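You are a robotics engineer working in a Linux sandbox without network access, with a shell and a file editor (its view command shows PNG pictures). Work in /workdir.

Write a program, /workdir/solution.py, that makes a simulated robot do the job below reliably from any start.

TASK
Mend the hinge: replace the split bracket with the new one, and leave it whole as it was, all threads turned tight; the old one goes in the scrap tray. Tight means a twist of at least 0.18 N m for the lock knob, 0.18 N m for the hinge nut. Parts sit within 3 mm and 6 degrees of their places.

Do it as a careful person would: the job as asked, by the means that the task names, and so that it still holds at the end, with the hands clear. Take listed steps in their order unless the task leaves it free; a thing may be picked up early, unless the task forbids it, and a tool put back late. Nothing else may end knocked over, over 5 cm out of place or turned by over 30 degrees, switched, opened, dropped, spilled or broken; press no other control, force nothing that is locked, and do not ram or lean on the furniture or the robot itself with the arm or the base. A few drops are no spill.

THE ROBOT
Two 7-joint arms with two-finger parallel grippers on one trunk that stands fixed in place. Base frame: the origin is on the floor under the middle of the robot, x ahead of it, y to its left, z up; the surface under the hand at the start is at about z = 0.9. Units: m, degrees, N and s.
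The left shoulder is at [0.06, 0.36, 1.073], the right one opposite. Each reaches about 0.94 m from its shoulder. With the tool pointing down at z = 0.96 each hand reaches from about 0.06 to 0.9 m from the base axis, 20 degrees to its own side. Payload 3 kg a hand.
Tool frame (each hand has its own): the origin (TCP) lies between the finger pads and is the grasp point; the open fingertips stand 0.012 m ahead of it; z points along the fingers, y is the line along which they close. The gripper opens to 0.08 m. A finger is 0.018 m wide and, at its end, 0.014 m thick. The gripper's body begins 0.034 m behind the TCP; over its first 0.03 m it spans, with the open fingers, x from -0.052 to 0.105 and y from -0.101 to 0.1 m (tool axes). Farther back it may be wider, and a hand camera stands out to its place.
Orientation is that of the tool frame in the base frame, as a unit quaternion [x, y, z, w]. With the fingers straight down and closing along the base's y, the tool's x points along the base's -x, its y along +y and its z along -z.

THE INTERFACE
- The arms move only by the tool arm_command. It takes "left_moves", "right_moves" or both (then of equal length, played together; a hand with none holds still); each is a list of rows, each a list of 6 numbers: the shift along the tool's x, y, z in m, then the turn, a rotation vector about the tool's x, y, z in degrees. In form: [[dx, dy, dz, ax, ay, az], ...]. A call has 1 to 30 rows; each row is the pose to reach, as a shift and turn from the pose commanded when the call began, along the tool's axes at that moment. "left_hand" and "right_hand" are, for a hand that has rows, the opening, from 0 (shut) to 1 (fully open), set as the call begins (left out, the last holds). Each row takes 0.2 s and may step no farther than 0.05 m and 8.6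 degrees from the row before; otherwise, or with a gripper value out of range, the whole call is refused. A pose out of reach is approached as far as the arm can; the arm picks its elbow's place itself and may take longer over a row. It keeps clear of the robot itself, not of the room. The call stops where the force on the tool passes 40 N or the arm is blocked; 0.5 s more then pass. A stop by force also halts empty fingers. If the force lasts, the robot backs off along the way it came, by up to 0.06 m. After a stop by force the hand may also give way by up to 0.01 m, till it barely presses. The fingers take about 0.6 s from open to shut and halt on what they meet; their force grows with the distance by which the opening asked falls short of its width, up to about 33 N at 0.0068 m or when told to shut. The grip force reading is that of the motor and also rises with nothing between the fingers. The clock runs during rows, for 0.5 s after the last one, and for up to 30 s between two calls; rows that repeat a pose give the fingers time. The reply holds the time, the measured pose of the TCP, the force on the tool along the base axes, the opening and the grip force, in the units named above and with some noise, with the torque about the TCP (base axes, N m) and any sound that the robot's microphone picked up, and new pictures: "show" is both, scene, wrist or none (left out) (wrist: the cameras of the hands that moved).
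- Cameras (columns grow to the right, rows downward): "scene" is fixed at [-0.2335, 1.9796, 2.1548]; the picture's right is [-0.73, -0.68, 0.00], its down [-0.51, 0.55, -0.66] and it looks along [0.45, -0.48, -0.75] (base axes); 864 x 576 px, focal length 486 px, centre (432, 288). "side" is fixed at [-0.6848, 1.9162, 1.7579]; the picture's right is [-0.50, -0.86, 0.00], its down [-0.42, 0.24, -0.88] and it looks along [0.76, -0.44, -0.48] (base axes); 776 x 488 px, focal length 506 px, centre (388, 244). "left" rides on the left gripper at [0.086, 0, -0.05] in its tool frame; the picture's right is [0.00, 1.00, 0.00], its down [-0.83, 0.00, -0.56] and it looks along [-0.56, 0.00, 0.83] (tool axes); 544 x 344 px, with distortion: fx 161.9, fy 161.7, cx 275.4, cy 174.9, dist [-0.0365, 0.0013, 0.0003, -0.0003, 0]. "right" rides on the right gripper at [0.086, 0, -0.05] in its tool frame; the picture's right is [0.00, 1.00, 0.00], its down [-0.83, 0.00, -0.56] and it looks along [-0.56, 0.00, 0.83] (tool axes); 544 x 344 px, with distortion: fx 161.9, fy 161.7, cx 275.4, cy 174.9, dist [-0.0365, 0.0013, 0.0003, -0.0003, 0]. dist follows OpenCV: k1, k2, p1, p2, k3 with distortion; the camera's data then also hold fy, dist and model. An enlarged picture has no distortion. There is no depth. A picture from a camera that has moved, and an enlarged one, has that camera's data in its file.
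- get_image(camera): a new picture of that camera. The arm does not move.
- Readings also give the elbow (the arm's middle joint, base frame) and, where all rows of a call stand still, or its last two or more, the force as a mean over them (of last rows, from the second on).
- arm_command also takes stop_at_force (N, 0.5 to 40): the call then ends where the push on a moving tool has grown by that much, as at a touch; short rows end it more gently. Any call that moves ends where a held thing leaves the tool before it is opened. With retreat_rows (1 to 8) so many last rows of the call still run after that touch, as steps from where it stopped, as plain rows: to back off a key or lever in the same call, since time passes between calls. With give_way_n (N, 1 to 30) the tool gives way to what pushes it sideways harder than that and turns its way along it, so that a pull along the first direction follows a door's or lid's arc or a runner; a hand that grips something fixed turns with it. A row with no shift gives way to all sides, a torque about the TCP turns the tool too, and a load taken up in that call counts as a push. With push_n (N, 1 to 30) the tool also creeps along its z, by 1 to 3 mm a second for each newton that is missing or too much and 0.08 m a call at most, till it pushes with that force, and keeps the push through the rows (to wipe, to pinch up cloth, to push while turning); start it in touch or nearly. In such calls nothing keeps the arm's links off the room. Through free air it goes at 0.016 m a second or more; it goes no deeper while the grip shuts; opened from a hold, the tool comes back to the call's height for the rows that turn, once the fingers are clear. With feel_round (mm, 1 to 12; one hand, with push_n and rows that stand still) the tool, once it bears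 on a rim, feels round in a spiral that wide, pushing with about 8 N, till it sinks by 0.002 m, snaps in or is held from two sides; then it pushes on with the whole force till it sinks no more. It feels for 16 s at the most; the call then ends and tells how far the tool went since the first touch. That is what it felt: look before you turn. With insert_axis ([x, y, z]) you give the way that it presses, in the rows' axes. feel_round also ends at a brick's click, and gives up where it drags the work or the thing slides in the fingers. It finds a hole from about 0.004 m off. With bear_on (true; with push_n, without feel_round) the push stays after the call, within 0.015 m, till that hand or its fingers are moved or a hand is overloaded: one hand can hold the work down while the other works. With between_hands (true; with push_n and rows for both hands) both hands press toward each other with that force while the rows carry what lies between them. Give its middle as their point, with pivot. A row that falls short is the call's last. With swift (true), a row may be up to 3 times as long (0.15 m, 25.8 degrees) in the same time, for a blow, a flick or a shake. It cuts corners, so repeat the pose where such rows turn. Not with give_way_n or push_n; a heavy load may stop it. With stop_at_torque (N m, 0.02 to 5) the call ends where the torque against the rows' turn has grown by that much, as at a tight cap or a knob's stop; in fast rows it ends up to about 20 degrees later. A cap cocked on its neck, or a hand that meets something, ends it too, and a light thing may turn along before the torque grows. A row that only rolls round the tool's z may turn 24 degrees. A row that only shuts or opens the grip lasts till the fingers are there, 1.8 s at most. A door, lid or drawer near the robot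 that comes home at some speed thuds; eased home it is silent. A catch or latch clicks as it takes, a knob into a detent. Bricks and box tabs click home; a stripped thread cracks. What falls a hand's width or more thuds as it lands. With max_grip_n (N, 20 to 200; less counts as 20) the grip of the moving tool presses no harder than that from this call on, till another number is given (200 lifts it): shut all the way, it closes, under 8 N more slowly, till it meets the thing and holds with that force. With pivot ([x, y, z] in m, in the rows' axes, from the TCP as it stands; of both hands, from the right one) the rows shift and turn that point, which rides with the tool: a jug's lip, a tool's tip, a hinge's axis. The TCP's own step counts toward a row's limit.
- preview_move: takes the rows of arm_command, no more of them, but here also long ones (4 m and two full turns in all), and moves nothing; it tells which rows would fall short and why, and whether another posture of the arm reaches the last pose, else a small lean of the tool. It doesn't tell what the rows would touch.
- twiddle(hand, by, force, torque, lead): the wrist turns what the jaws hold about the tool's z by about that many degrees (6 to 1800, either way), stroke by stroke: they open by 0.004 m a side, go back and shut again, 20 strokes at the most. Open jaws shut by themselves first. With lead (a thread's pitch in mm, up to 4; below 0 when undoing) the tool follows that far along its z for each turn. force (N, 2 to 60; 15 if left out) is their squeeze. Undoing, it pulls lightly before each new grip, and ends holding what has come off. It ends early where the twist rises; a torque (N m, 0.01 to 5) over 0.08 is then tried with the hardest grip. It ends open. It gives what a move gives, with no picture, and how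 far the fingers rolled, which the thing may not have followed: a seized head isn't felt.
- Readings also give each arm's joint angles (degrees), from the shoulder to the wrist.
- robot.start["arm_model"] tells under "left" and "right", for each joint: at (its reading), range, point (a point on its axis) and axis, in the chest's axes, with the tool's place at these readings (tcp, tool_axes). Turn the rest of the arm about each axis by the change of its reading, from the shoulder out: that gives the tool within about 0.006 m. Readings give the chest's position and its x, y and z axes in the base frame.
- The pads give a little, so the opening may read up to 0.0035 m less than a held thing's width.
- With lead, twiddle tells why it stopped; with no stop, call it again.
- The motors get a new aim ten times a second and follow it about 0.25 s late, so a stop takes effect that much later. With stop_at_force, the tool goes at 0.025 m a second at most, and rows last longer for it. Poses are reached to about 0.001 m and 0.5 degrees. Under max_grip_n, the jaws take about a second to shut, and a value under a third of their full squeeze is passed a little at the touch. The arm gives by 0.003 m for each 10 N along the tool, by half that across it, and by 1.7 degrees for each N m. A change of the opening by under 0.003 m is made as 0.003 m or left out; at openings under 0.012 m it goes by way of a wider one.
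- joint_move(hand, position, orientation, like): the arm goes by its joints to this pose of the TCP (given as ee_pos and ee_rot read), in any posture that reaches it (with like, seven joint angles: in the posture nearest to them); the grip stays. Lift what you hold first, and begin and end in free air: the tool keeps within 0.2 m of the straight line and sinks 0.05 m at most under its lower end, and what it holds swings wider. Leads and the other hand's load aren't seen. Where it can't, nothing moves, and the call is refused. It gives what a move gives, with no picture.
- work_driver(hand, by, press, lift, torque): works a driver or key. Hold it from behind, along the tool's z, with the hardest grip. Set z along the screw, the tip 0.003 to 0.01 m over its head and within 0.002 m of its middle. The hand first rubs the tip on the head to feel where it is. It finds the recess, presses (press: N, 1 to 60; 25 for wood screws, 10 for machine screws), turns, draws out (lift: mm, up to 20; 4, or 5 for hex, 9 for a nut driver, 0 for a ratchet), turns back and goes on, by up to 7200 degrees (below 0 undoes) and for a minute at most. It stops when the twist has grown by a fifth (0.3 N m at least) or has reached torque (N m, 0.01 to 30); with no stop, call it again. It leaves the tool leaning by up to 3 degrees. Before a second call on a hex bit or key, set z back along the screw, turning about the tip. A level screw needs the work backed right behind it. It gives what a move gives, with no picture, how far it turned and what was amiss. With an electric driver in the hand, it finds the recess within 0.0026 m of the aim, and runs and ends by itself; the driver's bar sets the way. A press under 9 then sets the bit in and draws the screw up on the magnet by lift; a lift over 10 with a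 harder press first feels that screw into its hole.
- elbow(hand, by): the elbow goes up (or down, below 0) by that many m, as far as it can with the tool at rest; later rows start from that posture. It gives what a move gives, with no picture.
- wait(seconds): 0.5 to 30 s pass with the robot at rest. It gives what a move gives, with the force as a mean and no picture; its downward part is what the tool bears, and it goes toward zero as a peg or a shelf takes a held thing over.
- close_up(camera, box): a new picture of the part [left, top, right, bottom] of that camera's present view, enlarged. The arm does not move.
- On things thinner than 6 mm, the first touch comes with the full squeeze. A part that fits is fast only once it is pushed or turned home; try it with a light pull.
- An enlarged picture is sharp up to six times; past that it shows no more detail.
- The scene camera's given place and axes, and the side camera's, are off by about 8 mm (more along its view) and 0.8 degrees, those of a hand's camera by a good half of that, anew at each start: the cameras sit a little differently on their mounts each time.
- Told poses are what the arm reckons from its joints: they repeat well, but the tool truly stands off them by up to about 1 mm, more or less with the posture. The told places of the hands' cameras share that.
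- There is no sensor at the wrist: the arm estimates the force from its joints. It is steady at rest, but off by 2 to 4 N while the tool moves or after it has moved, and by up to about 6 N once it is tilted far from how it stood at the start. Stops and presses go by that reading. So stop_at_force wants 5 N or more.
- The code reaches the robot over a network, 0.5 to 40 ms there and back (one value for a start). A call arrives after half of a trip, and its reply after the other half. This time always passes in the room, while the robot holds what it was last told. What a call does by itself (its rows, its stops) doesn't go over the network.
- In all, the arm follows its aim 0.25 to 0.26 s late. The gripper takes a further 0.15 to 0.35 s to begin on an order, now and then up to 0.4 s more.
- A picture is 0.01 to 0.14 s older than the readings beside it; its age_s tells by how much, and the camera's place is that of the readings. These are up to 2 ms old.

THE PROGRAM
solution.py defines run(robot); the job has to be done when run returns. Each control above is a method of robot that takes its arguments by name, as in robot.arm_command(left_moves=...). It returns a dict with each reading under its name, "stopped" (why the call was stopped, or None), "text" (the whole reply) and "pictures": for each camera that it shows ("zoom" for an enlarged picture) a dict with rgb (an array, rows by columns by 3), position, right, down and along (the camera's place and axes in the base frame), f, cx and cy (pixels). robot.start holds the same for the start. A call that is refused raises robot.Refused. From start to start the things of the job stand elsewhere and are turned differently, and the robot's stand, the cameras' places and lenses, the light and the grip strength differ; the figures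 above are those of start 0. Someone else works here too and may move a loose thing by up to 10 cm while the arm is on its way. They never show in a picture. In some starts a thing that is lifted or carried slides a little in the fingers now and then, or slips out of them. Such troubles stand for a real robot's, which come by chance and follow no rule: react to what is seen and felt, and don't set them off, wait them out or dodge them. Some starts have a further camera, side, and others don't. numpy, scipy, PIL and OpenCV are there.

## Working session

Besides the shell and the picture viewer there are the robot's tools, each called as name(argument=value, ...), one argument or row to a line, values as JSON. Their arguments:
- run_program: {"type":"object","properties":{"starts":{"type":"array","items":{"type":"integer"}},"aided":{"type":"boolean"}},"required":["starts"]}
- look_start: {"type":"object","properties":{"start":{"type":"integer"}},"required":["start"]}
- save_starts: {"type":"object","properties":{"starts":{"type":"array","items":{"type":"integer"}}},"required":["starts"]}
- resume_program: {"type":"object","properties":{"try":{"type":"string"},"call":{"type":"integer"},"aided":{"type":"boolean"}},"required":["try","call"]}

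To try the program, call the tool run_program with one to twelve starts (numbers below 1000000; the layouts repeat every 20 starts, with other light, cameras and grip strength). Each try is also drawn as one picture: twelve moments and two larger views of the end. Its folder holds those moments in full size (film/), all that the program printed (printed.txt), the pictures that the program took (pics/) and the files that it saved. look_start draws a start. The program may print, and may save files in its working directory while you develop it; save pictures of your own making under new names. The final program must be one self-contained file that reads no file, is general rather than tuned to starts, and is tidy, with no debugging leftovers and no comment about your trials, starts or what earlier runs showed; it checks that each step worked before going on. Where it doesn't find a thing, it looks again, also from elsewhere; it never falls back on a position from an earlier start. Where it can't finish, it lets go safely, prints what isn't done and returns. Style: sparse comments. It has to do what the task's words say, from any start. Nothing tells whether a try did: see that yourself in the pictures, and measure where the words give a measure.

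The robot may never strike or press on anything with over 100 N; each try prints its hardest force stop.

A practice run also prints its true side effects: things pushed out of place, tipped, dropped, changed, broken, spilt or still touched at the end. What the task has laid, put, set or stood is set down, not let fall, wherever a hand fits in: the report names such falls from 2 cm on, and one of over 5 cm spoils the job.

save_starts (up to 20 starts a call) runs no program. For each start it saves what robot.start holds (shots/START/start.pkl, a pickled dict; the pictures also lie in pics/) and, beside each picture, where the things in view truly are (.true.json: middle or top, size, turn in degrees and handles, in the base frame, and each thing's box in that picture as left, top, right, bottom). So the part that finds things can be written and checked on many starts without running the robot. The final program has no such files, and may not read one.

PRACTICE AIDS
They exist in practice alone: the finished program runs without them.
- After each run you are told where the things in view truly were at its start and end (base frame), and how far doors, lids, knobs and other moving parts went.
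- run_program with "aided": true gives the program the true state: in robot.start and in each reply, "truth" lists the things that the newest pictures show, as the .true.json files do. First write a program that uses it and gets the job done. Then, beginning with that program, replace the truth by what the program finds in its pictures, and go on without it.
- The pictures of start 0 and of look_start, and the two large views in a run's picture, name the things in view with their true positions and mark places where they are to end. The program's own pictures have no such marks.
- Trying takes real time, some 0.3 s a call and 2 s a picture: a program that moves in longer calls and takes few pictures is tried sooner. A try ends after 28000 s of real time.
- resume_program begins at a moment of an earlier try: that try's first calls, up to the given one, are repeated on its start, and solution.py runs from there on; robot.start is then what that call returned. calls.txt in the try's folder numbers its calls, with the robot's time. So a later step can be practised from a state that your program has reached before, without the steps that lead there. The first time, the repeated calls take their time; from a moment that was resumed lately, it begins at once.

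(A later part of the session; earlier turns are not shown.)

run_program(
  starts=[0,1,2,4,6,10],
  aided=true,
)

```text
start 0: the program ran to its end; ended at 41 s after 51 calls; force stops 0; side effects: none; picture: runs/006_start0/film.png
truly, at the start (base frame, m): bracket middle [0.543, 0.311, 0.914], turned -132.0 degrees; friction ring middle [0.605, -0.04, 0.952], turned -90.0 degrees; spacer block middle [0.605, 0.047, 0.959], turned -90.0 degrees; handle arm middle [0.605, -0.113, 0.963], turned -90.0 degrees; hinge cheek middle [0.605, 0.014, 0.974], turned -90.0 degrees; lock knob middle [0.605, -0.041, 0.99], turned -90.0 degrees; hinge nut middle [0.605, 0.018, 0.986], turned -90.0 degrees; hinge nut middle [0.605, 0.076, 0.986], turned -90.0 degrees; split bracket middle [0.605, 0.037, 0.934], turned -90.0 degrees; hinge scrap top [0.54, -0.39, 0.904], turned -90.0 degrees; hinge stand middle [0.605, 0.015, 0.943], turned -90.0 degrees; scrap tray middle [0.54, -0.39, 0.915], turned -90.0 degrees; sanding block middle [0.77, -0.3, 0.915], turned -10.0 degrees; black filler strip middle [0.8, -0.196, 0.907], turned 9.0 degrees; black filler strip middle [0.8, -0.174, 0.907], turned 6.0 degrees; black filler strip middle [0.8, -0.152, 0.907], turned 3.0 degrees
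truly, at the end (base frame, m): bracket middle [0.543, 0.311, 0.914], turned -132.0 degrees; friction ring middle [0.605, -0.04, 0.952], turned -90.0 degrees; spacer block middle [0.605, 0.047, 0.959], turned -90.0 degrees; handle arm middle [0.605, -0.114, 0.963], turned -90.0 degrees; hinge cheek middle [0.605, 0.014, 0.974], turned -90.0 degrees; lock knob middle [0.605, -0.041, 0.99], turned -90.0 degrees; hinge nut middle [0.605, 0.018, 0.986], turned -90.0 degrees; hinge nut middle [0.605, 0.076, 0.986], turned -134.0 degrees; split bracket middle [0.605, 0.037, 0.934], turned -90.0 degrees; hinge scrap top [0.54, -0.39, 0.904], turned -90.0 degrees; hinge stand middle [0.605, 0.015, 0.943], turned -90.0 degrees; cracked cart bracket middle [0.78, 0.251, 0.919], turned -82.0 degrees; black filler strip middle [0.8, -0.13, 0.907], turned 0.0 degrees; black filler strip middle [0.8, -0.152, 0.907], turned 3.0 degrees; pale plywood board middle [0.8, -0.163, 0.903], turned -90.0 degrees; black filler strip middle [0.8, -0.174, 0.907], turned 6.0 degrees
truly, parts that move: vice jaw slides from 0 (shut) to 80 (open) mm: 0 at the start, 0 to 0 on the way, 0 at the end
.1, -1.0] M [0.11, -0.12, -0.11] w 0.0247 j7 21.9  []
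roll 4 t 26.2 p [0.6054, 0.0764, 0.9968] yaw 18.1 F [-1.6, -1.2, -0.9] M [0.15, -0.14, 0.01] w 0.0247 j7 25.6  []
roll 4 t 27.1 p [0.6054, 0.0764, 0.9968] yaw 13.9 F [0.0, -1.6, -2.3] M [0.11, 0.03, -0.03] w 0.0247 j7 29.5  []
roll 4 t 28.0 p [0.6054, 0.0763, 0.9968] yaw 10.0 F [-0.3, -1.8, -2.1] M [0.09, -0.05, 0.02] w 0.0247 j7 33.2  []
roll 4 t 28.9 p [0.6054, 0.0763, 0.9968] yaw 6.2 F [0.7, -2.5, -1.9] M [0.28, -0.06, 0.01] w 0.0247 j7 36.8  []
roll 4 t 29.8 p [0.6054, 0.0763, 0.9968] yaw 1.9 F [0.5, -1.4, -1.5] M [0.11, 0.04, 0.02] w 0.0247 j7 40.9  []
roll 4 t 30.7 p [0.6055, 0.0762, 0.9968] yaw -1.9 F [1.3, -2.2, -1.5] M [0.27, 0.08, 0.11] w 0.0247 j7 44.5  []
roll 4 t 31.6 p [0.6054, 0.0762, 0.9968] yaw -5.8 F [1.2, -3.8, -0.9] M [0.31, 0.07, 0.09] w 0.0247 j7 48.3  []
roll 4 t 32.6 p [0.6054, 0.0762, 0.9968] yaw -9.9 F [0.5, -2.7, -0.9] M [0.29, 0.2, 0.22] w 0.0247 j7 52.1  []
roll 4 t 33.5 p [0.6054, 0.0761, 0.9968] yaw -13.8 F [1.9, -2.2, -0.2] M [0.22, 0.15, 0.13] w 0.0247 j7 55.8  []
roll 4 t 34.4 p [0.6054, 0.0761, 0.9968] yaw -17.8 F [2.5, -2.2, 0.2] M [0.25, 0.33, 0.15] w 0.0247 j7 59.6  []
roll 4 t 35.3 p [0.6054, 0.0761, 0.9968] yaw -21.7 F [3.3, -1.9, 1.4] M [0.18, 0.21, 0.22] w 0.0247 j7 63.3  []
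roll 4 t 36.2 p [0.6054, 0.076, 0.9968] yaw -25.4 F [3.3, -2.3, 1.6] M [0.1, 0.29, 0.28] w 0.0247 j7 66.8  []
   truth [([0.605, 0.018, 0.986], -90.0, 0), ([0.605, 0.076, 0.986], -128.0, 0)] real 210
roll 8 t 37.1 p [0.6053, 0.076, 0.9968] yaw -33.5 F [-0.6, -3.1, 2.2] M [0.17, 0.08, 0.45] w 0.0247 j7 74.5  []
   truth [([0.605, 0.018, 0.986], -90.0, 0), ([0.605, 0.076, 0.986], -134.0, 0)] real 216
roll 8 t 38.1 p [0.6053, 0.0759, 0.9968] yaw -41.6 F [-1.2, -2.7, 1.3] M [0.15, -0.13, 0.28] w 0.025 j7 82.2  []
   truth [([0.605, 0.018, 0.986], -90.0, 0), ([0.605, 0.076, 0.986], -134.0, 0)] real 223
roll 8 t 39.0 p [0.6052, 0.076, 0.9967] yaw -50.1 F [0.8, 0.1, 0.1] M [0.16, -0.11, 0.12] w 0.025 j7 90.1  []
   truth [([0.605, 0.018, 0.986], -90.0, 0), ([0.605, 0.076, 0.986], -134.0, 0)] real 230
roll 8 t 39.9 p [0.6057, 0.0752, 0.9969] yaw -57.9 F [1.0, -0.7, -0.5] M [0.06, -0.01, 0.28] w 0.0247 j7 97.6  []
   truth [([0.605, 0.018, 0.986], -90.0, 0), ([0.605, 0.076, 0.986], -134.0, 0)] real 238
open t 41.3 p [0.6054, 0.0756, 0.997] yaw -58.0 F [0.8, -2.0, -1.1] M [0.27, -0.04, 0.05] w 0.0346 j7 97.7  []
   truth [([0.605, 0.018, 0.986], -90.0, 0), ([0.605, 0.076, 0.986], -134.0, 0)] real 243

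start 1: the program ran to its end; ended at 85 s after 49 calls; force stops 0; side effects: none; picture: runs/006_start1/film.png
truly, at the start (base frame, m): bracket middle [0.522, 0.402, 0.914], turned 26.0 degrees; friction ring middle [0.605, -0.04, 0.952], turned -90.0 degrees; spacer block middle [0.605, 0.047, 0.959], turned -90.0 degrees; handle arm middle [0.605, -0.114, 0.963], turned -90.0 degrees; hinge cheek middle [0.605, 0.014, 0.974], turned -90.0 degrees; lock knob middle [0.605, -0.042, 0.99], turned -90.0 degrees; hinge nut middle [0.605, 0.018, 0.986], turned -90.0 degrees; hinge nut middle [0.605, 0.076, 0.986], turned -90.0 degrees; split bracket middle [0.605, 0.037, 0.934], turned -90.0 degrees; hinge scrap top [0.54, -0.39, 0.904], turned -90.0 degrees; sanding block middle [0.77, -0.3, 0.915], turned -10.0 degrees; cracked cart bracket middle [0.78, 0.251, 0.919], turned -82.0 degrees; scrap tray middle [0.54, -0.39, 0.915], turned -90.0 degrees; hinge stand middle [0.605, 0.015, 0.943], turned -90.0 degrees; black filler strip middle [0.8, -0.196, 0.907], turned 9.0 degrees; black filler strip middle [0.8, -0.174, 0.907], turned 6.0 degrees
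truly, at the end (base frame, m): bracket middle [0.522, 0.402, 0.914], turned 26.0 degrees; friction ring middle [0.605, -0.04, 0.952], turned -90.0 degrees; spacer block middle [0.605, 0.047, 0.959], turned -90.0 degrees; handle arm middle [0.605, -0.114, 0.963], turned -90.0 degrees; hinge cheek middle [0.605, 0.014, 0.974], turned -90.0 degrees; lock knob middle [0.605, -0.042, 0.99], turned -90.0 degrees; hinge nut middle [0.605, 0.018, 0.986], turned -90.0 degrees; hinge nut middle [0.605, 0.076, 0.991], turned -79.0 degrees; split bracket middle [0.605, 0.037, 0.934], turned -90.0 degrees; hinge scrap top [0.54, -0.39, 0.904], turned -90.0 degrees; hinge stand middle [0.605, 0.015, 0.943], turned -90.0 degrees; cracked cart bracket middle [0.78, 0.251, 0.919], turned -82.0 degrees; black filler strip middle [0.8, -0.13, 0.907], turned 0.0 degrees; black filler strip middle [0.8, -0.152, 0.907], turned 3.0 degrees; pale plywood board middle [0.8, -0.163, 0.903], turned -90.0 degrees; black filler strip middle [0.8, -0.174, 0.907], turned 6.0 degrees
truly, parts that move: vice jaw slides from 0 (shut) to 80 (open) mm: 0 at the start, 0 to 0 on the way, 0 at the end
.9, 0.3, 0.5] M [0.1, -0.11, -0.03] w 0.0343 j7 95.3  []
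undo 7 t 69.0 p [0.605, 0.0751, 1.0059] yaw -125.9 F [-1.5, -0.5, -0.8] M [0.07, -0.14, -0.03] w 0.0248 j7 -177.0  []
  pull t 69.9 p [0.6052, 0.0753, 1.0083] yaw -126.0 F [-1.3, 0.6, -0.3] M [-0.01, -0.11, -0.08] w 0.0248 j7 -177.0  []
   truth [([0.605, 0.018, 0.986], -90.0, 0), ([0.605, 0.075, 0.999], 47.0, 0)] real 297
   truth [([0.605, 0.018, 0.986], -90.0, 0), ([0.605, 0.076, 1.019], 47.0, 0)] real 300
over t 74.0 p [0.6052, 0.0758, 1.0116] yaw -126.0 F [-2.4, -1.2, 0.3] M [0.2, -0.19, -0.12] w 0.0248 j7 -177.1  []
STOP | time_s: 76.2 | ee_pos: [0.6052, 0.076, 1.0012] | ee_rot: [0.891, 0.454, 0.003, 0.0] | force: [-0.3, -0.9, 1.2] | moment: [0.01, 0.03, -0.17] | grip_width: 0.0248 | grip_force: 35.9 | joint angles: [-1.2, 42.7, 54.2, 85.1, -35.9, 70.3, -176.2] | right joints allow a turn about the tool's z of: [310.0, -40.0] | stopped in row 8 (right hand): the force on the tool changed by as much as was asked; the commanded pose now lies on the row's line, as far along as the tool got
touch t 76.2 p [0.6052, 0.076, 1.0012] yaw -126.0 F [-0.3, -0.9, 1.2] M [0.01, 0.03, -0.17] w 0.0248 j7 -176.2 stopped in row 8 (right hand): the force on the tool changed by as much as was asked; the commanded pose now lies on the row's line, as far along as the tool got []
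   truth [([0.605, 0.018, 0.986], -90.0, 0), ([0.605, 0.076, 0.992], 47.0, 0)] real 317
on 0 t 78.8 p [0.6052, 0.076, 1.001] yaw 123.3 F [0.6, -2.2, 0.7] M [0.17, -0.03, 0.02] w 0.0248 j7 -72.9 stopped in row 7 (right hand): the torque grew by the amount asked; the commanded pose is now the measured one []
   truth [([0.605, 0.018, 0.986], -90.0, 0), ([0.605, 0.076, 0.991], -64.0, 0)] real 334
roll 3 t 79.7 p [0.6052, 0.076, 1.0009] yaw 120.6 F [1.0, -0.6, 0.4] M [0.08, 0.1, 0.03] w 0.0248 j7 -70.3  []
roll 3 t 80.6 p [0.6052, 0.076, 1.0009] yaw 117.3 F [0.8, -2.4, 1.6] M [0.3, 0.04, 0.0] w 0.0248 j7 -67.3  []
roll 3 t 81.5 p [0.6052, 0.076, 1.0009] yaw 114.5 F [-0.1, -1.2, 1.6] M [0.17, -0.03, 0.05] w 0.0248 j7 -64.6  []
roll 3 t 82.5 p [0.6052, 0.076, 1.0009] yaw 111.5 F [-0.3, -0.4, 1.3] M [0.13, 0.06, 0.08] w 0.0248 j7 -61.8  []
roll 3 t 83.4 p [0.6052, 0.076, 1.0009] yaw 108.2 F [-1.1, -1.3, 2.1] M [0.21, -0.05, 0.01] w 0.0248 j7 -58.7  []
open t 84.7 p [0.6052, 0.076, 1.0009] yaw 108.2 F [-1.3, -1.4, 2.0] M [0.21, -0.06, 0.0] w 0.0338 j7 -58.7  []
   truth [([0.605, 0.018, 0.986], -90.0, 0), ([0.605, 0.076, 0.991], -79.0, 0)] real 369

start 2: the program ran to its end; ended at 119 s after 62 calls; force stops 0; side effects: none; picture: runs/006_start2/film.png
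truly, at the start (base frame, m): bracket middle [0.498, 0.278, 0.914], turned 100.0 degrees; friction ring middle [0.605, -0.09, 0.952], turned -90.0 degrees; spacer block middle [0.605, -0.003, 0.959], turned -90.0 degrees; handle arm middle [0.605, -0.163, 0.963], turned -90.0 degrees; hinge cheek middle [0.605, -0.036, 0.974], turned -90.0 degrees; lock knob middle [0.605, -0.091, 0.99], turned -90.0 degrees; hinge nut middle [0.605, -0.032, 0.986], turned -90.0 degrees; hinge nut middle [0.605, 0.026, 0.986], turned -90.0 degrees; split bracket middle [0.605, -0.013, 0.934], turned -90.0 degrees; hinge scrap top [0.54, -0.44, 0.904], turned -90.0 degrees; cracked cart bracket middle [0.78, 0.201, 0.919], turned -82.0 degrees; hinge stand middle [0.605, -0.035, 0.943], turned -90.0 degrees; burred long bolt middle [0.78, 0.39, 0.906], turned 5.0 degrees; centre punch middle [0.748, 0.45, 0.906], turned -10.0 degrees; scrap tray middle [0.54, -0.44, 0.915], turned -90.0 degrees; spring clamp middle [0.902, 0.329, 0.912], turned -90.0 degrees
truly, at the end (base frame, m): bracket middle [0.498, 0.278, 0.914], turned 100.0 degrees; friction ring middle [0.604, -0.09, 0.952], turned -90.0 degrees; spacer block middle [0.605, -0.003, 0.959], turned -90.0 degrees; handle arm middle [0.604, -0.164, 0.963], turned -90.0 degrees; hinge cheek middle [0.605, -0.036, 0.974], turned -90.0 degrees; lock knob middle [0.606, -0.091, 0.989], turned -44.0 degrees; hinge nut middle [0.605, -0.032, 0.986], turned -90.0 degrees; hinge nut middle [0.605, 0.026, 0.986], turned -90.0 degrees; split bracket middle [0.605, -0.013, 0.934], turned -90.0 degrees; hinge scrap top [0.54, -0.44, 0.904], turned -90.0 degrees; hinge stand middle [0.605, -0.035, 0.943], turned -90.0 degrees; black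 filler strip middle [0.8, -0.18, 0.907], turned 0.0 degrees; black filler strip middle [0.8, -0.202, 0.907], turned 3.0 degrees; pale plywood board middle [0.8, -0.213, 0.903], turned -90.0 degrees; black filler strip middle [0.8, -0.224, 0.907], turned 6.0 degrees; black filler strip middle [0.8, -0.246, 0.907], turned 9.0 degrees
truly, parts that move: vice jaw slides from 0 (shut) to 80 (open) mm: 0 at the start, 0 to 0 on the way, 0 at the end; vice screw bar turns from 0 (shut) to 200 (open) degrees: 0 at the start, 0 to 0 on the way, 0 at the end
aw -125.5 F [0.0, 0.3, 0.3] M [-0.06, 0.25, -0.01] w 0.0479 j7 -196.7  []
on 1 t 76.8 p [0.6045, -0.0874, 1.0067] yaw -54.1 F [-2.5, 2.2, 1.0] M [0.08, 0.1, -0.09] w 0.0403 j7 82.8  []
   truth [([0.606, -0.091, 0.994], -31.0, 0)] real 290
back t 80.3 p [0.6045, -0.0922, 1.0059] yaw -125.5 F [-0.3, -0.3, 0.0] M [-0.07, 0.08, -0.02] w 0.0483 j7 -197.4  []
on 2 t 83.8 p [0.6068, -0.0908, 1.0053] yaw -54.0 F [4.7, -0.6, 0.6] M [-0.41, 0.35, -0.01] w 0.0403 j7 82.3  []
   truth [([0.606, -0.089, 0.993], 41.0, 0)] real 315
back t 87.6 p [0.604, -0.0889, 1.0053] yaw -125.2 F [0.6, 0.3, 0.2] M [-0.12, 0.15, 0.09] w 0.0483 j7 -198.5  []
on 3 t 91.0 p [0.6058, -0.0897, 1.0043] yaw -54.0 F [4.8, 0.2, 3.4] M [-0.11, 0.28, 0.02] w 0.0403 j7 82.1  []
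   truth [([0.604, -0.089, 0.992], 113.0, 0)] real 338
back t 94.9 p [0.6041, -0.0904, 1.0031] yaw -125.4 F [0.4, 0.3, -0.2] M [-0.2, 0.02, -0.03] w 0.0483 j7 -197.1  []
on 4 t 98.5 p [0.6065, -0.0904, 1.0019] yaw -54.2 F [3.5, 0.6, -1.4] M [-0.39, 0.44, 0.06] w 0.0406 j7 82.8  []
   truth [([0.603, -0.09, 0.991], -175.0, 0)] real 364
back t 101.8 p [0.6033, -0.0897, 1.002] yaw -125.4 F [0.0, 0.6, -1.0] M [-0.05, 0.15, 0.05] w 0.0476 j7 -197.4  []
on 5 t 105.1 p [0.6058, -0.0902, 1.0008] yaw -54.1 F [2.0, 3.1, 0.5] M [-0.4, 0.22, -0.02] w 0.0406 j7 82.4  []
   truth [([0.605, -0.092, 0.99], -102.0, 0)] real 393
back t 109.0 p [0.6038, -0.0903, 1.0004] yaw -125.3 F [1.8, -0.2, 0.7] M [-0.1, 0.39, 0.01] w 0.0476 j7 -195.8  []
on 6 t 112.9 p [0.6056, -0.09, 0.9991] yaw -53.6 F [2.9, -0.2, 0.2] M [-0.39, 0.74, 0.15] w 0.0406 j7 82.3 stopped in row 13 (right hand): the torque grew by the amount asked; the commanded pose is now the measured one []
   truth [([0.606, -0.091, 0.989], -29.0, 0)] real 423
roll 3 t 113.9 p [0.6056, -0.0901, 0.9991] yaw -56.2 F [2.5, 0.7, 0.0] M [0.04, -0.08, 0.12] w 0.0406 j7 84.8  []
roll 3 t 114.8 p [0.6057, -0.0901, 0.9991] yaw -59.1 F [-1.0, -1.3, 0.7] M [0.07, -0.2, 0.4] w 0.0406 j7 87.6  []
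roll 3 t 115.7 p [0.6057, -0.0901, 0.9991] yaw -62.4 F [-2.9, -2.9, 2.7] M [-0.02, 0.12, 0.2] w 0.0406 j7 90.8  []
roll 3 t 116.6 p [0.6057, -0.0902, 0.9991] yaw -65.3 F [4.6, 1.7, -0.2] M [-0.38, 0.24, 0.28] w 0.0406 j7 93.7  []
roll 3 t 117.5 p [0.6057, -0.0902, 0.9991] yaw -68.0 F [6.4, 1.3, -1.6] M [-0.07, 0.22, 0.39] w 0.0406 j7 96.4  []
open t 118.6 p [0.6057, -0.0903, 0.9991] yaw -68.6 F [-0.4, 0.5, -0.6] M [-0.08, 0.2, 0.01] w 0.0476 j7 96.9  []
   truth [([0.606, -0.091, 0.989], -44.0, 0)] real 444

start 4: the program ran to its end; ended at 41 s after 51 calls; force stops 0; side effects: none; picture: runs/006_start4/film.png
truly, at the start (base frame, m): bracket middle [0.565, 0.256, 0.914], turned 103.0 degrees; spacer block middle [0.505, 0.047, 0.959], turned -90.0 degrees; handle arm middle [0.505, -0.114, 0.963], turned -90.0 degrees; hinge cheek middle [0.505, 0.014, 0.974], turned -90.0 degrees; lock knob middle [0.505, -0.042, 0.99], turned -90.0 degrees; hinge nut middle [0.505, 0.018, 0.986], turned -90.0 degrees; hinge nut middle [0.505, 0.076, 0.986], turned -90.0 degrees; split bracket middle [0.505, 0.037, 0.934], turned -90.0 degrees; hinge scrap top [0.44, -0.39, 0.904], turned -90.0 degrees; sanding block middle [0.67, -0.3, 0.915], turned -10.0 degrees; black filler strip middle [0.7, -0.196, 0.907], turned 9.0 degrees; black filler strip middle [0.7, -0.174, 0.907], turned 6.0 degrees; black filler strip middle [0.7, -0.152, 0.907], turned 3.0 degrees; pale plywood board middle [0.7, -0.163, 0.903], turned -90.0 degrees; black filler strip middle [0.7, -0.13, 0.907], turned 0.0 degrees; cracked cart bracket middle [0.68, 0.251, 0.919], turned -82.0 degrees
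truly, at the end (base frame, m): bracket middle [0.565, 0.256, 0.914], turned 103.0 degrees; friction ring middle [0.505, -0.04, 0.952], turned -90.0 degrees; spacer block middle [0.505, 0.047, 0.959], turned -90.0 degrees; handle arm middle [0.505, -0.114, 0.963], turned -90.0 degrees; hinge cheek middle [0.505, 0.014, 0.974], turned -90.0 degrees; lock knob middle [0.504, -0.041, 0.989], turned -152.0 degrees; hinge nut middle [0.505, 0.018, 0.986], turned -90.0 degrees; hinge nut middle [0.505, 0.076, 0.986], turned -90.0 degrees; split bracket middle [0.505, 0.037, 0.934], turned -90.0 degrees; hinge scrap top [0.44, -0.39, 0.904], turned -90.0 degrees; hinge stand middle [0.505, 0.015, 0.943], turned -90.0 degrees; black filler strip middle [0.7, -0.13, 0.907], turned 0.0 degrees; black filler strip middle [0.7, -0.152, 0.907], turned 3.0 degrees; pale plywood board middle [0.7, -0.163, 0.903], turned -90.0 degrees; black filler strip middle [0.7, -0.174, 0.907], turned 6.0 degrees; black filler strip middle [0.7, -0.196, 0.907], turned 9.0 degrees
.5055, -0.0402, 1.0022] yaw 26.3 F [-1.6, -1.7, -1.3] M [-0.01, -0.17, -0.08] w 0.0408 j7 10.5  []
roll 4 t 24.3 p [0.5055, -0.0402, 1.0021] yaw 22.3 F [-0.9, -1.5, -0.3] M [0.07, -0.19, -0.01] w 0.0408 j7 14.7  []
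roll 4 t 25.2 p [0.5056, -0.0403, 1.0021] yaw 18.2 F [-1.4, 0.0, -1.1] M [-0.16, -0.25, 0.04] w 0.0408 j7 18.7  []
roll 4 t 26.1 p [0.5056, -0.0403, 1.0021] yaw 14.4 F [0.3, -0.6, -1.0] M [-0.1, -0.07, 0.08] w 0.0408 j7 22.6  []
roll 4 t 27.0 p [0.5056, -0.0403, 1.0021] yaw 10.4 F [-0.5, -1.0, -0.1] M [0.06, -0.17, 0.01] w 0.0408 j7 26.5  []
roll 4 t 27.9 p [0.5056, -0.0404, 1.0021] yaw 6.2 F [-2.3, -1.1, -1.1] M [-0.03, -0.24, -0.01] w 0.0408 j7 30.8  []
roll 4 t 28.9 p [0.5056, -0.0404, 1.0021] yaw 2.5 F [-0.2, -0.9, -0.8] M [-0.08, -0.08, 0.02] w 0.0408 j7 34.3  []
roll 4 t 29.8 p [0.5056, -0.0404, 1.0021] yaw -1.5 F [-1.8, -1.2, 0.0] M [-0.11, -0.17, 0.14] w 0.0408 j7 38.4  []
roll 4 t 30.7 p [0.5056, -0.0405, 1.0021] yaw -5.6 F [1.4, -2.8, -0.5] M [0.12, -0.21, 0.14] w 0.0408 j7 42.5  []
roll 4 t 31.6 p [0.5056, -0.0405, 1.0021] yaw -9.3 F [-2.0, -7.1, 0.2] M [0.42, -0.43, 0.14] w 0.0408 j7 46.2  []
roll 4 t 32.5 p [0.5056, -0.0405, 1.0021] yaw -13.3 F [4.3, -0.8, -0.6] M [0.15, 0.11, 0.37] w 0.0408 j7 50.2  []
roll 4 t 33.4 p [0.5056, -0.0406, 1.0021] yaw -17.4 F [0.4, -5.7, -0.4] M [0.06, -0.22, 0.26] w 0.0408 j7 54.3  []
roll 4 t 34.4 p [0.5056, -0.0406, 1.0021] yaw -21.1 F [0.3, -4.0, -1.7] M [0.13, -0.33, 0.33] w 0.0408 j7 58.2  []
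roll 4 t 35.3 p [0.5056, -0.0406, 1.002] yaw -25.0 F [-0.2, -5.7, -0.3] M [0.56, -0.43, 0.22] w 0.0408 j7 62.0  []
   truth [([0.504, -0.041, 0.989], -133.0, 0)] real 193
roll 8 t 36.2 p [0.5054, -0.0405, 1.002] yaw -33.0 F [4.0, -0.7, 0.0] M [-0.28, 0.14, 0.51] w 0.0408 j7 69.8  []
   truth [([0.504, -0.041, 0.989], -141.0, 0)] real 197
roll 8 t 37.1 p [0.5053, -0.0406, 1.0019] yaw -40.5 F [1.8, -5.4, -0.1] M [-0.36, 0.09, 0.54] w 0.0408 j7 77.3  []
   truth [([0.504, -0.041, 0.989], -147.0, 0)] real 201
roll 8 t 38.1 p [0.5051, -0.0407, 1.0019] yaw -48.3 F [-3.8, -8.8, 2.9] M [-0.28, 0.02, 0.58] w 0.0408 j7 85.2  []
   truth [([0.504, -0.041, 0.989], -152.0, 0)] real 206
roll 8 t 39.0 p [0.5039, -0.0406, 1.0016] yaw -56.8 F [-3.2, -4.0, 0.3] M [-0.25, 0.14, 0.57] w 0.0405 j7 93.5  []
   truth [([0.504, -0.041, 0.989], -152.0, 0)] real 211
open t 40.6 p [0.5039, -0.0406, 1.0016] yaw -56.9 F [-0.9, 0.2, -0.2] M [-0.14, -0.07, 0.04] w 0.0483 j7 93.7  []
   truth [([0.504, -0.041, 0.989], -152.0, 0)] real 217

start 6: the program ran to its end; ended at 82 s after 47 calls; force stops 0; side effects: none; picture: runs/006_start6/film.png
truly, at the start (base frame, m): bracket middle [0.572, 0.289, 0.914], turned -144.0 degrees; spacer block middle [0.555, 0.047, 0.959], turned -90.0 degrees; handle arm middle [0.555, -0.114, 0.963], turned -90.0 degrees; hinge cheek middle [0.555, 0.014, 0.974], turned -90.0 degrees; lock knob middle [0.555, -0.042, 0.99], turned -90.0 degrees; hinge nut middle [0.555, 0.018, 0.986], turned -90.0 degrees; hinge nut middle [0.555, 0.076, 0.986], turned -90.0 degrees; split bracket middle [0.555, 0.037, 0.934], turned -90.0 degrees; hinge scrap top [0.49, -0.39, 0.904], turned -90.0 degrees; scrap tray middle [0.49, -0.39, 0.915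], turned -90.0 degrees; hinge stand middle [0.555, 0.015, 0.943], turned -90.0 degrees; cracked cart bracket middle [0.73, 0.251, 0.919], turned -82.0 degrees; sanding block middle [0.72, -0.3, 0.915], turned -10.0 degrees; black filler strip middle [0.75, -0.174, 0.907], turned 6.0 degrees; black filler strip middle [0.75, -0.196, 0.907], turned 9.0 degrees; black filler strip middle [0.75, -0.152, 0.907], turned 3.0 degrees
truly, at the end (base frame, m): bracket middle [0.572, 0.289, 0.914], turned -144.0 degrees; friction ring middle [0.555, -0.04, 0.952], turned -90.0 degrees; spacer block middle [0.555, 0.047, 0.959], turned -90.0 degrees; handle arm middle [0.555, -0.114, 0.963], turned -90.0 degrees; hinge cheek middle [0.555, 0.014, 0.974], turned -90.0 degrees; lock knob middle [0.555, -0.042, 0.994], turned -101.0 degrees; hinge nut middle [0.555, 0.018, 0.986], turned -90.0 degrees; hinge nut middle [0.555, 0.076, 0.986], turned -90.0 degrees; split bracket middle [0.555, 0.037, 0.934], turned -90.0 degrees; hinge scrap top [0.49, -0.39, 0.904], turned -90.0 degrees; hinge stand middle [0.555, 0.015, 0.943], turned -90.0 degrees; black filler strip middle [0.75, -0.13, 0.907], turned 0.0 degrees; black filler strip middle [0.75, -0.152, 0.907], turned 3.0 degrees; pale plywood board middle [0.75, -0.163, 0.903], turned -90.0 degrees; black filler strip middle [0.75, -0.174, 0.907], turned 6.0 degrees; black filler strip middle [0.75, -0.196, 0.907], turned 9.0 degrees
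truly, parts that move: vice jaw slides from 0 (shut) to 80 (open) mm: 0 at the start, 0 to 0 on the way, 0 at the end
0.01] w 0.0408 j7 -192.4  []
  pull t 57.5 p [0.5546, -0.0397, 1.0134] yaw -126.4 F [-2.1, -0.6, -1.6] M [0.19, -0.17, -0.06] w 0.0408 j7 -192.4  []
   truth [([0.553, -0.039, 1.001], 128.0, 0)] real 201
   truth [([0.554, -0.04, 1.022], 128.0, 0)] real 204
over t 61.5 p [0.555, -0.04, 1.0151] yaw -126.4 F [-2.1, -1.3, -0.4] M [0.14, -0.1, 0.13] w 0.0408 j7 -192.5  []
STOP | time_s: 63.1 | ee_pos: [0.5555, -0.0399, 1.0081] | ee_rot: [0.893, 0.451, 0.003, -0.002] | force: [-2.1, -0.7, 0.7] | moment: [0.04, -0.12, 0.1] | grip_width: 0.0408 | grip_force: 36.0 | joint angles: [-10.6, 14.9, 45.9, 114.3, -12.7, 55.4, -192.1] | right joints allow a turn about the tool's z of: [320.0, -40.0] | stopped in row 5 (right hand): the force on the tool changed by as much as was asked; the commanded pose now lies on the row's line, as far along as the tool got
touch t 63.1 p [0.5555, -0.0399, 1.0081] yaw -126.4 F [-2.1, -0.7, 0.7] M [0.04, -0.12, 0.1] w 0.0408 j7 -192.1 stopped in row 5 (right hand): the force on the tool changed by as much as was asked; the commanded pose now lies on the row's line, as far along as the tool got []
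   truth [([0.554, -0.039, 0.996], 128.0, 0)] real 215
on 0 t 66.2 p [0.5546, -0.0399, 1.007] yaw -54.3 F [-1.5, -1.9, 3.4] M [0.17, 0.09, 0.07] w 0.0408 j7 89.7  []
   truth [([0.554, -0.041, 0.995], -160.0, 0)] real 235
back t 70.0 p [0.5548, -0.04, 1.0063] yaw -125.7 F [-0.6, -0.5, -0.8] M [-0.17, -0.02, -0.07] w 0.0478 j7 -193.5  []
on 1 t 75.9 p [0.5551, -0.0407, 1.0053] yaw -51.8 F [-1.3, 1.0, -1.3] M [-0.12, -0.08, 0.13] w 0.0412 j7 86.8 stopped in row 13 (right hand): the torque grew by the amount asked; the commanded pose is now the measured one []
   truth [([0.555, -0.042, 0.994], -86.0, 0)] real 271
roll 3 t 76.8 p [0.5551, -0.0407, 1.0053] yaw -54.8 F [-1.1, 0.5, -0.6] M [-0.1, -0.11, 0.08] w 0.0412 j7 89.7  []
roll 3 t 77.7 p [0.5551, -0.0407, 1.0053] yaw -57.9 F [-0.7, 0.7, -0.6] M [-0.12, -0.02, 0.05] w 0.0412 j7 92.8  []
roll 3 t 78.6 p [0.555, -0.0407, 1.0053] yaw -60.8 F [-1.1, 0.7, -0.3] M [-0.1, -0.12, 0.03] w 0.0412 j7 95.6  []
roll 3 t 79.5 p [0.555, -0.0407, 1.0053] yaw -64.0 F [-1.4, 0.9, -0.4] M [-0.16, -0.09, -0.01] w 0.0412 j7 98.8  []
roll 3 t 80.4 p [0.555, -0.0407, 1.0053] yaw -66.8 F [-0.9, 0.4, -0.2] M [0.02, -0.04, -0.02] w 0.0412 j7 101.6  []
open t 81.7 p [0.555, -0.0407, 1.0053] yaw -66.8 F [-1.0, 0.3, -0.2] M [0.02, -0.04, -0.03] w 0.0482 j7 101.6  []
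   truth [([0.555, -0.042, 0.994], -101.0, 0)] real 301

start 10: the program ran to its end; ended at 134 s after 70 calls; force stops 0; side effects: none; picture: runs/006_start10/film.png
truly, at the start (base frame, m): bracket middle [0.494, 0.295, 0.914], turned 45.0 degrees; spacer block middle [0.555, 0.047, 0.959], turned -90.0 degrees; handle arm middle [0.555, -0.114, 0.963], turned -90.0 degrees; hinge cheek middle [0.555, 0.014, 0.974], turned -90.0 degrees; lock knob middle [0.555, -0.042, 0.99], turned -90.0 degrees; hinge nut middle [0.555, 0.018, 0.986], turned -90.0 degrees; hinge nut middle [0.555, 0.076, 0.986], turned -90.0 degrees; split bracket middle [0.555, 0.037, 0.934], turned -90.0 degrees; hinge scrap top [0.49, -0.39, 0.904], turned -90.0 degrees; hinge stand middle [0.555, 0.015, 0.943], turned -90.0 degrees; scrap tray middle [0.49, -0.39, 0.915], turned -90.0 degrees; sanding block middle [0.72, -0.3, 0.915], turned -10.0 degrees; cracked cart bracket middle [0.73, 0.251, 0.919], turned -82.0 degrees; black filler strip middle [0.75, -0.196, 0.907], turned 9.0 degrees; black filler strip middle [0.75, -0.174, 0.907], turned 6.0 degrees; black filler strip middle [0.75, -0.152, 0.907], turned 3.0 degrees
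truly, at the end (base frame, m): bracket middle [0.494, 0.295, 0.914], turned 45.0 degrees; friction ring middle [0.555, -0.04, 0.952], turned -90.0 degrees; spacer block middle [0.555, 0.047, 0.959], turned -90.0 degrees; handle arm middle [0.555, -0.114, 0.963], turned -90.0 degrees; hinge cheek middle [0.555, 0.014, 0.974], turned -90.0 degrees; lock knob middle [0.555, -0.042, 0.99], turned -90.0 degrees; hinge nut middle [0.555, 0.018, 0.986], turned -90.0 degrees; hinge nut middle [0.555, 0.076, 0.986], turned 110.0 degrees; split bracket middle [0.555, 0.037, 0.934], turned -90.0 degrees; hinge scrap top [0.49, -0.39, 0.904], turned -90.0 degrees; hinge stand middle [0.555, 0.015, 0.943], turned -90.0 degrees; cracked cart bracket middle [0.73, 0.251, 0.919], turned -82.0 degrees; black filler strip middle [0.75, -0.13, 0.907], turned 0.0 degrees; black filler strip middle [0.75, -0.152, 0.907], turned 3.0 degrees; pale plywood board middle [0.75, -0.163, 0.903], turned -90.0 degrees; black filler strip middle [0.75, -0.174, 0.907], turned 6.0 degrees
truly, parts that move: vice jaw slides from 0 (shut) to 80 (open) mm: 0 at the start, 0 to 0 on the way, 0 at the end
555, 0.076, 0.989], -97.0, 0)] real 395
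back t 97.4 p [0.5543, 0.0759, 0.9982] yaw -125.7 F [-0.1, 0.3, 1.4] M [-0.09, 0.2, 0.12] w 0.0346 j7 -172.3  []
on 3 t 101.0 p [0.5553, 0.0755, 0.9972] yaw -54.6 F [-1.1, -3.1, 1.7] M [0.04, 0.09, 0.11] w 0.0252 j7 99.7  []
   truth [([0.555, 0.018, 0.986], -90.0, 0), ([0.555, 0.076, 0.989], -25.0, 0)] real 426
back t 104.4 p [0.5547, 0.0772, 0.9969] yaw -125.8 F [-0.4, -0.6, 0.8] M [0.0, -0.09, 0.09] w 0.0342 j7 -172.2  []
on 4 t 107.9 p [0.5548, 0.0762, 0.9962] yaw -54.7 F [1.6, 2.5, 3.4] M [-0.05, 0.22, 0.13] w 0.0245 j7 99.5  []
   truth [([0.555, 0.018, 0.986], -90.0, 0), ([0.555, 0.076, 0.988], 48.0, 0)] real 451
back t 111.3 p [0.5552, 0.0756, 0.9952] yaw -125.8 F [-0.2, 0.7, 1.6] M [-0.2, 0.11, 0.0] w 0.0346 j7 -172.3  []
on 5 t 114.6 p [0.5552, 0.0759, 0.9945] yaw -54.3 F [-1.5, 0.5, 2.1] M [-0.16, 0.1, 0.06] w 0.0248 j7 99.3  []
   truth [([0.555, 0.018, 0.986], -90.0, 0), ([0.555, 0.076, 0.987], 120.0, 0)] real 482
back t 118.2 p [0.5555, 0.0756, 0.9943] yaw -125.5 F [-0.1, 0.6, 1.6] M [-0.24, 0.03, 0.06] w 0.0338 j7 -172.9  []
on 6 t 121.5 p [0.5555, 0.0753, 0.9935] yaw -54.4 F [0.8, -1.1, 4.5] M [-0.32, 0.15, 0.06] w 0.0248 j7 99.0  []
   truth [([0.555, 0.018, 0.986], -90.0, 0), ([0.555, 0.076, 0.986], -168.0, 0)] real 512
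back t 124.9 p [0.5537, 0.0765, 0.9926] yaw -125.9 F [-0.4, 1.5, 1.5] M [-0.2, 0.06, 0.0] w 0.0338 j7 -172.0  []
on 7 t 127.3 p [0.5542, 0.0762, 0.9923] yaw 159.9 F [-2.0, -1.5, 0.6] M [0.16, -0.03, -0.16] w 0.0248 j7 -103.7 stopped in row 5 (right hand): the torque grew by the amount asked; the commanded pose is now the measured one []
   truth [([0.555, 0.018, 0.986], -90.0, 0), ([0.555, 0.076, 0.986], 115.0, 0)] real 534
roll 3 t 128.3 p [0.5542, 0.0762, 0.9923] yaw 157.5 F [1.3, 0.3, 1.3] M [0.05, 0.06, 0.25] w 0.0248 j7 -101.5  []
roll 3 t 129.2 p [0.5542, 0.0763, 0.9923] yaw 154.5 F [1.3, 2.0, 2.2] M [-0.28, 0.32, 0.21] w 0.0248 j7 -98.7  []
roll 3 t 130.2 p [0.5542, 0.0763, 0.9923] yaw 151.8 F [-0.8, -2.8, 3.8] M [0.11, 0.2, 0.28] w 0.0248 j7 -96.1  []
roll 3 t 131.1 p [0.5542, 0.0764, 0.9923] yaw 148.5 F [-0.8, -2.3, 2.2] M [0.2, 0.02, 0.17] w 0.0248 j7 -93.1  []
roll 3 t 132.1 p [0.5541, 0.0765, 0.9923] yaw 145.6 F [-1.9, -1.3, 1.7] M [0.09, -0.16, 0.18] w 0.0252 j7 -90.4  []
open t 133.7 p [0.5545, 0.0758, 0.9925] yaw 145.0 F [-0.4, 0.4, 0.4] M [-0.06, 0.0, -0.09] w 0.0342 j7 -90.0  []
   truth [([0.555, 0.018, 0.986], -90.0, 0), ([0.555, 0.076, 0.986], 110.0, 0)] real 570
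```

```bash
cd /workdir; for d in $(ls -d runs/* | tail -6); do head -1 $d/printed.txt; done
```

```text
curve 1798214469.6553266
nut 1798214400.8891566
nutoff 1798214401.8053846
knoboff 1798214400.8777368
knobcurve 1798214401.1264822
knob 1798214471.06819
```

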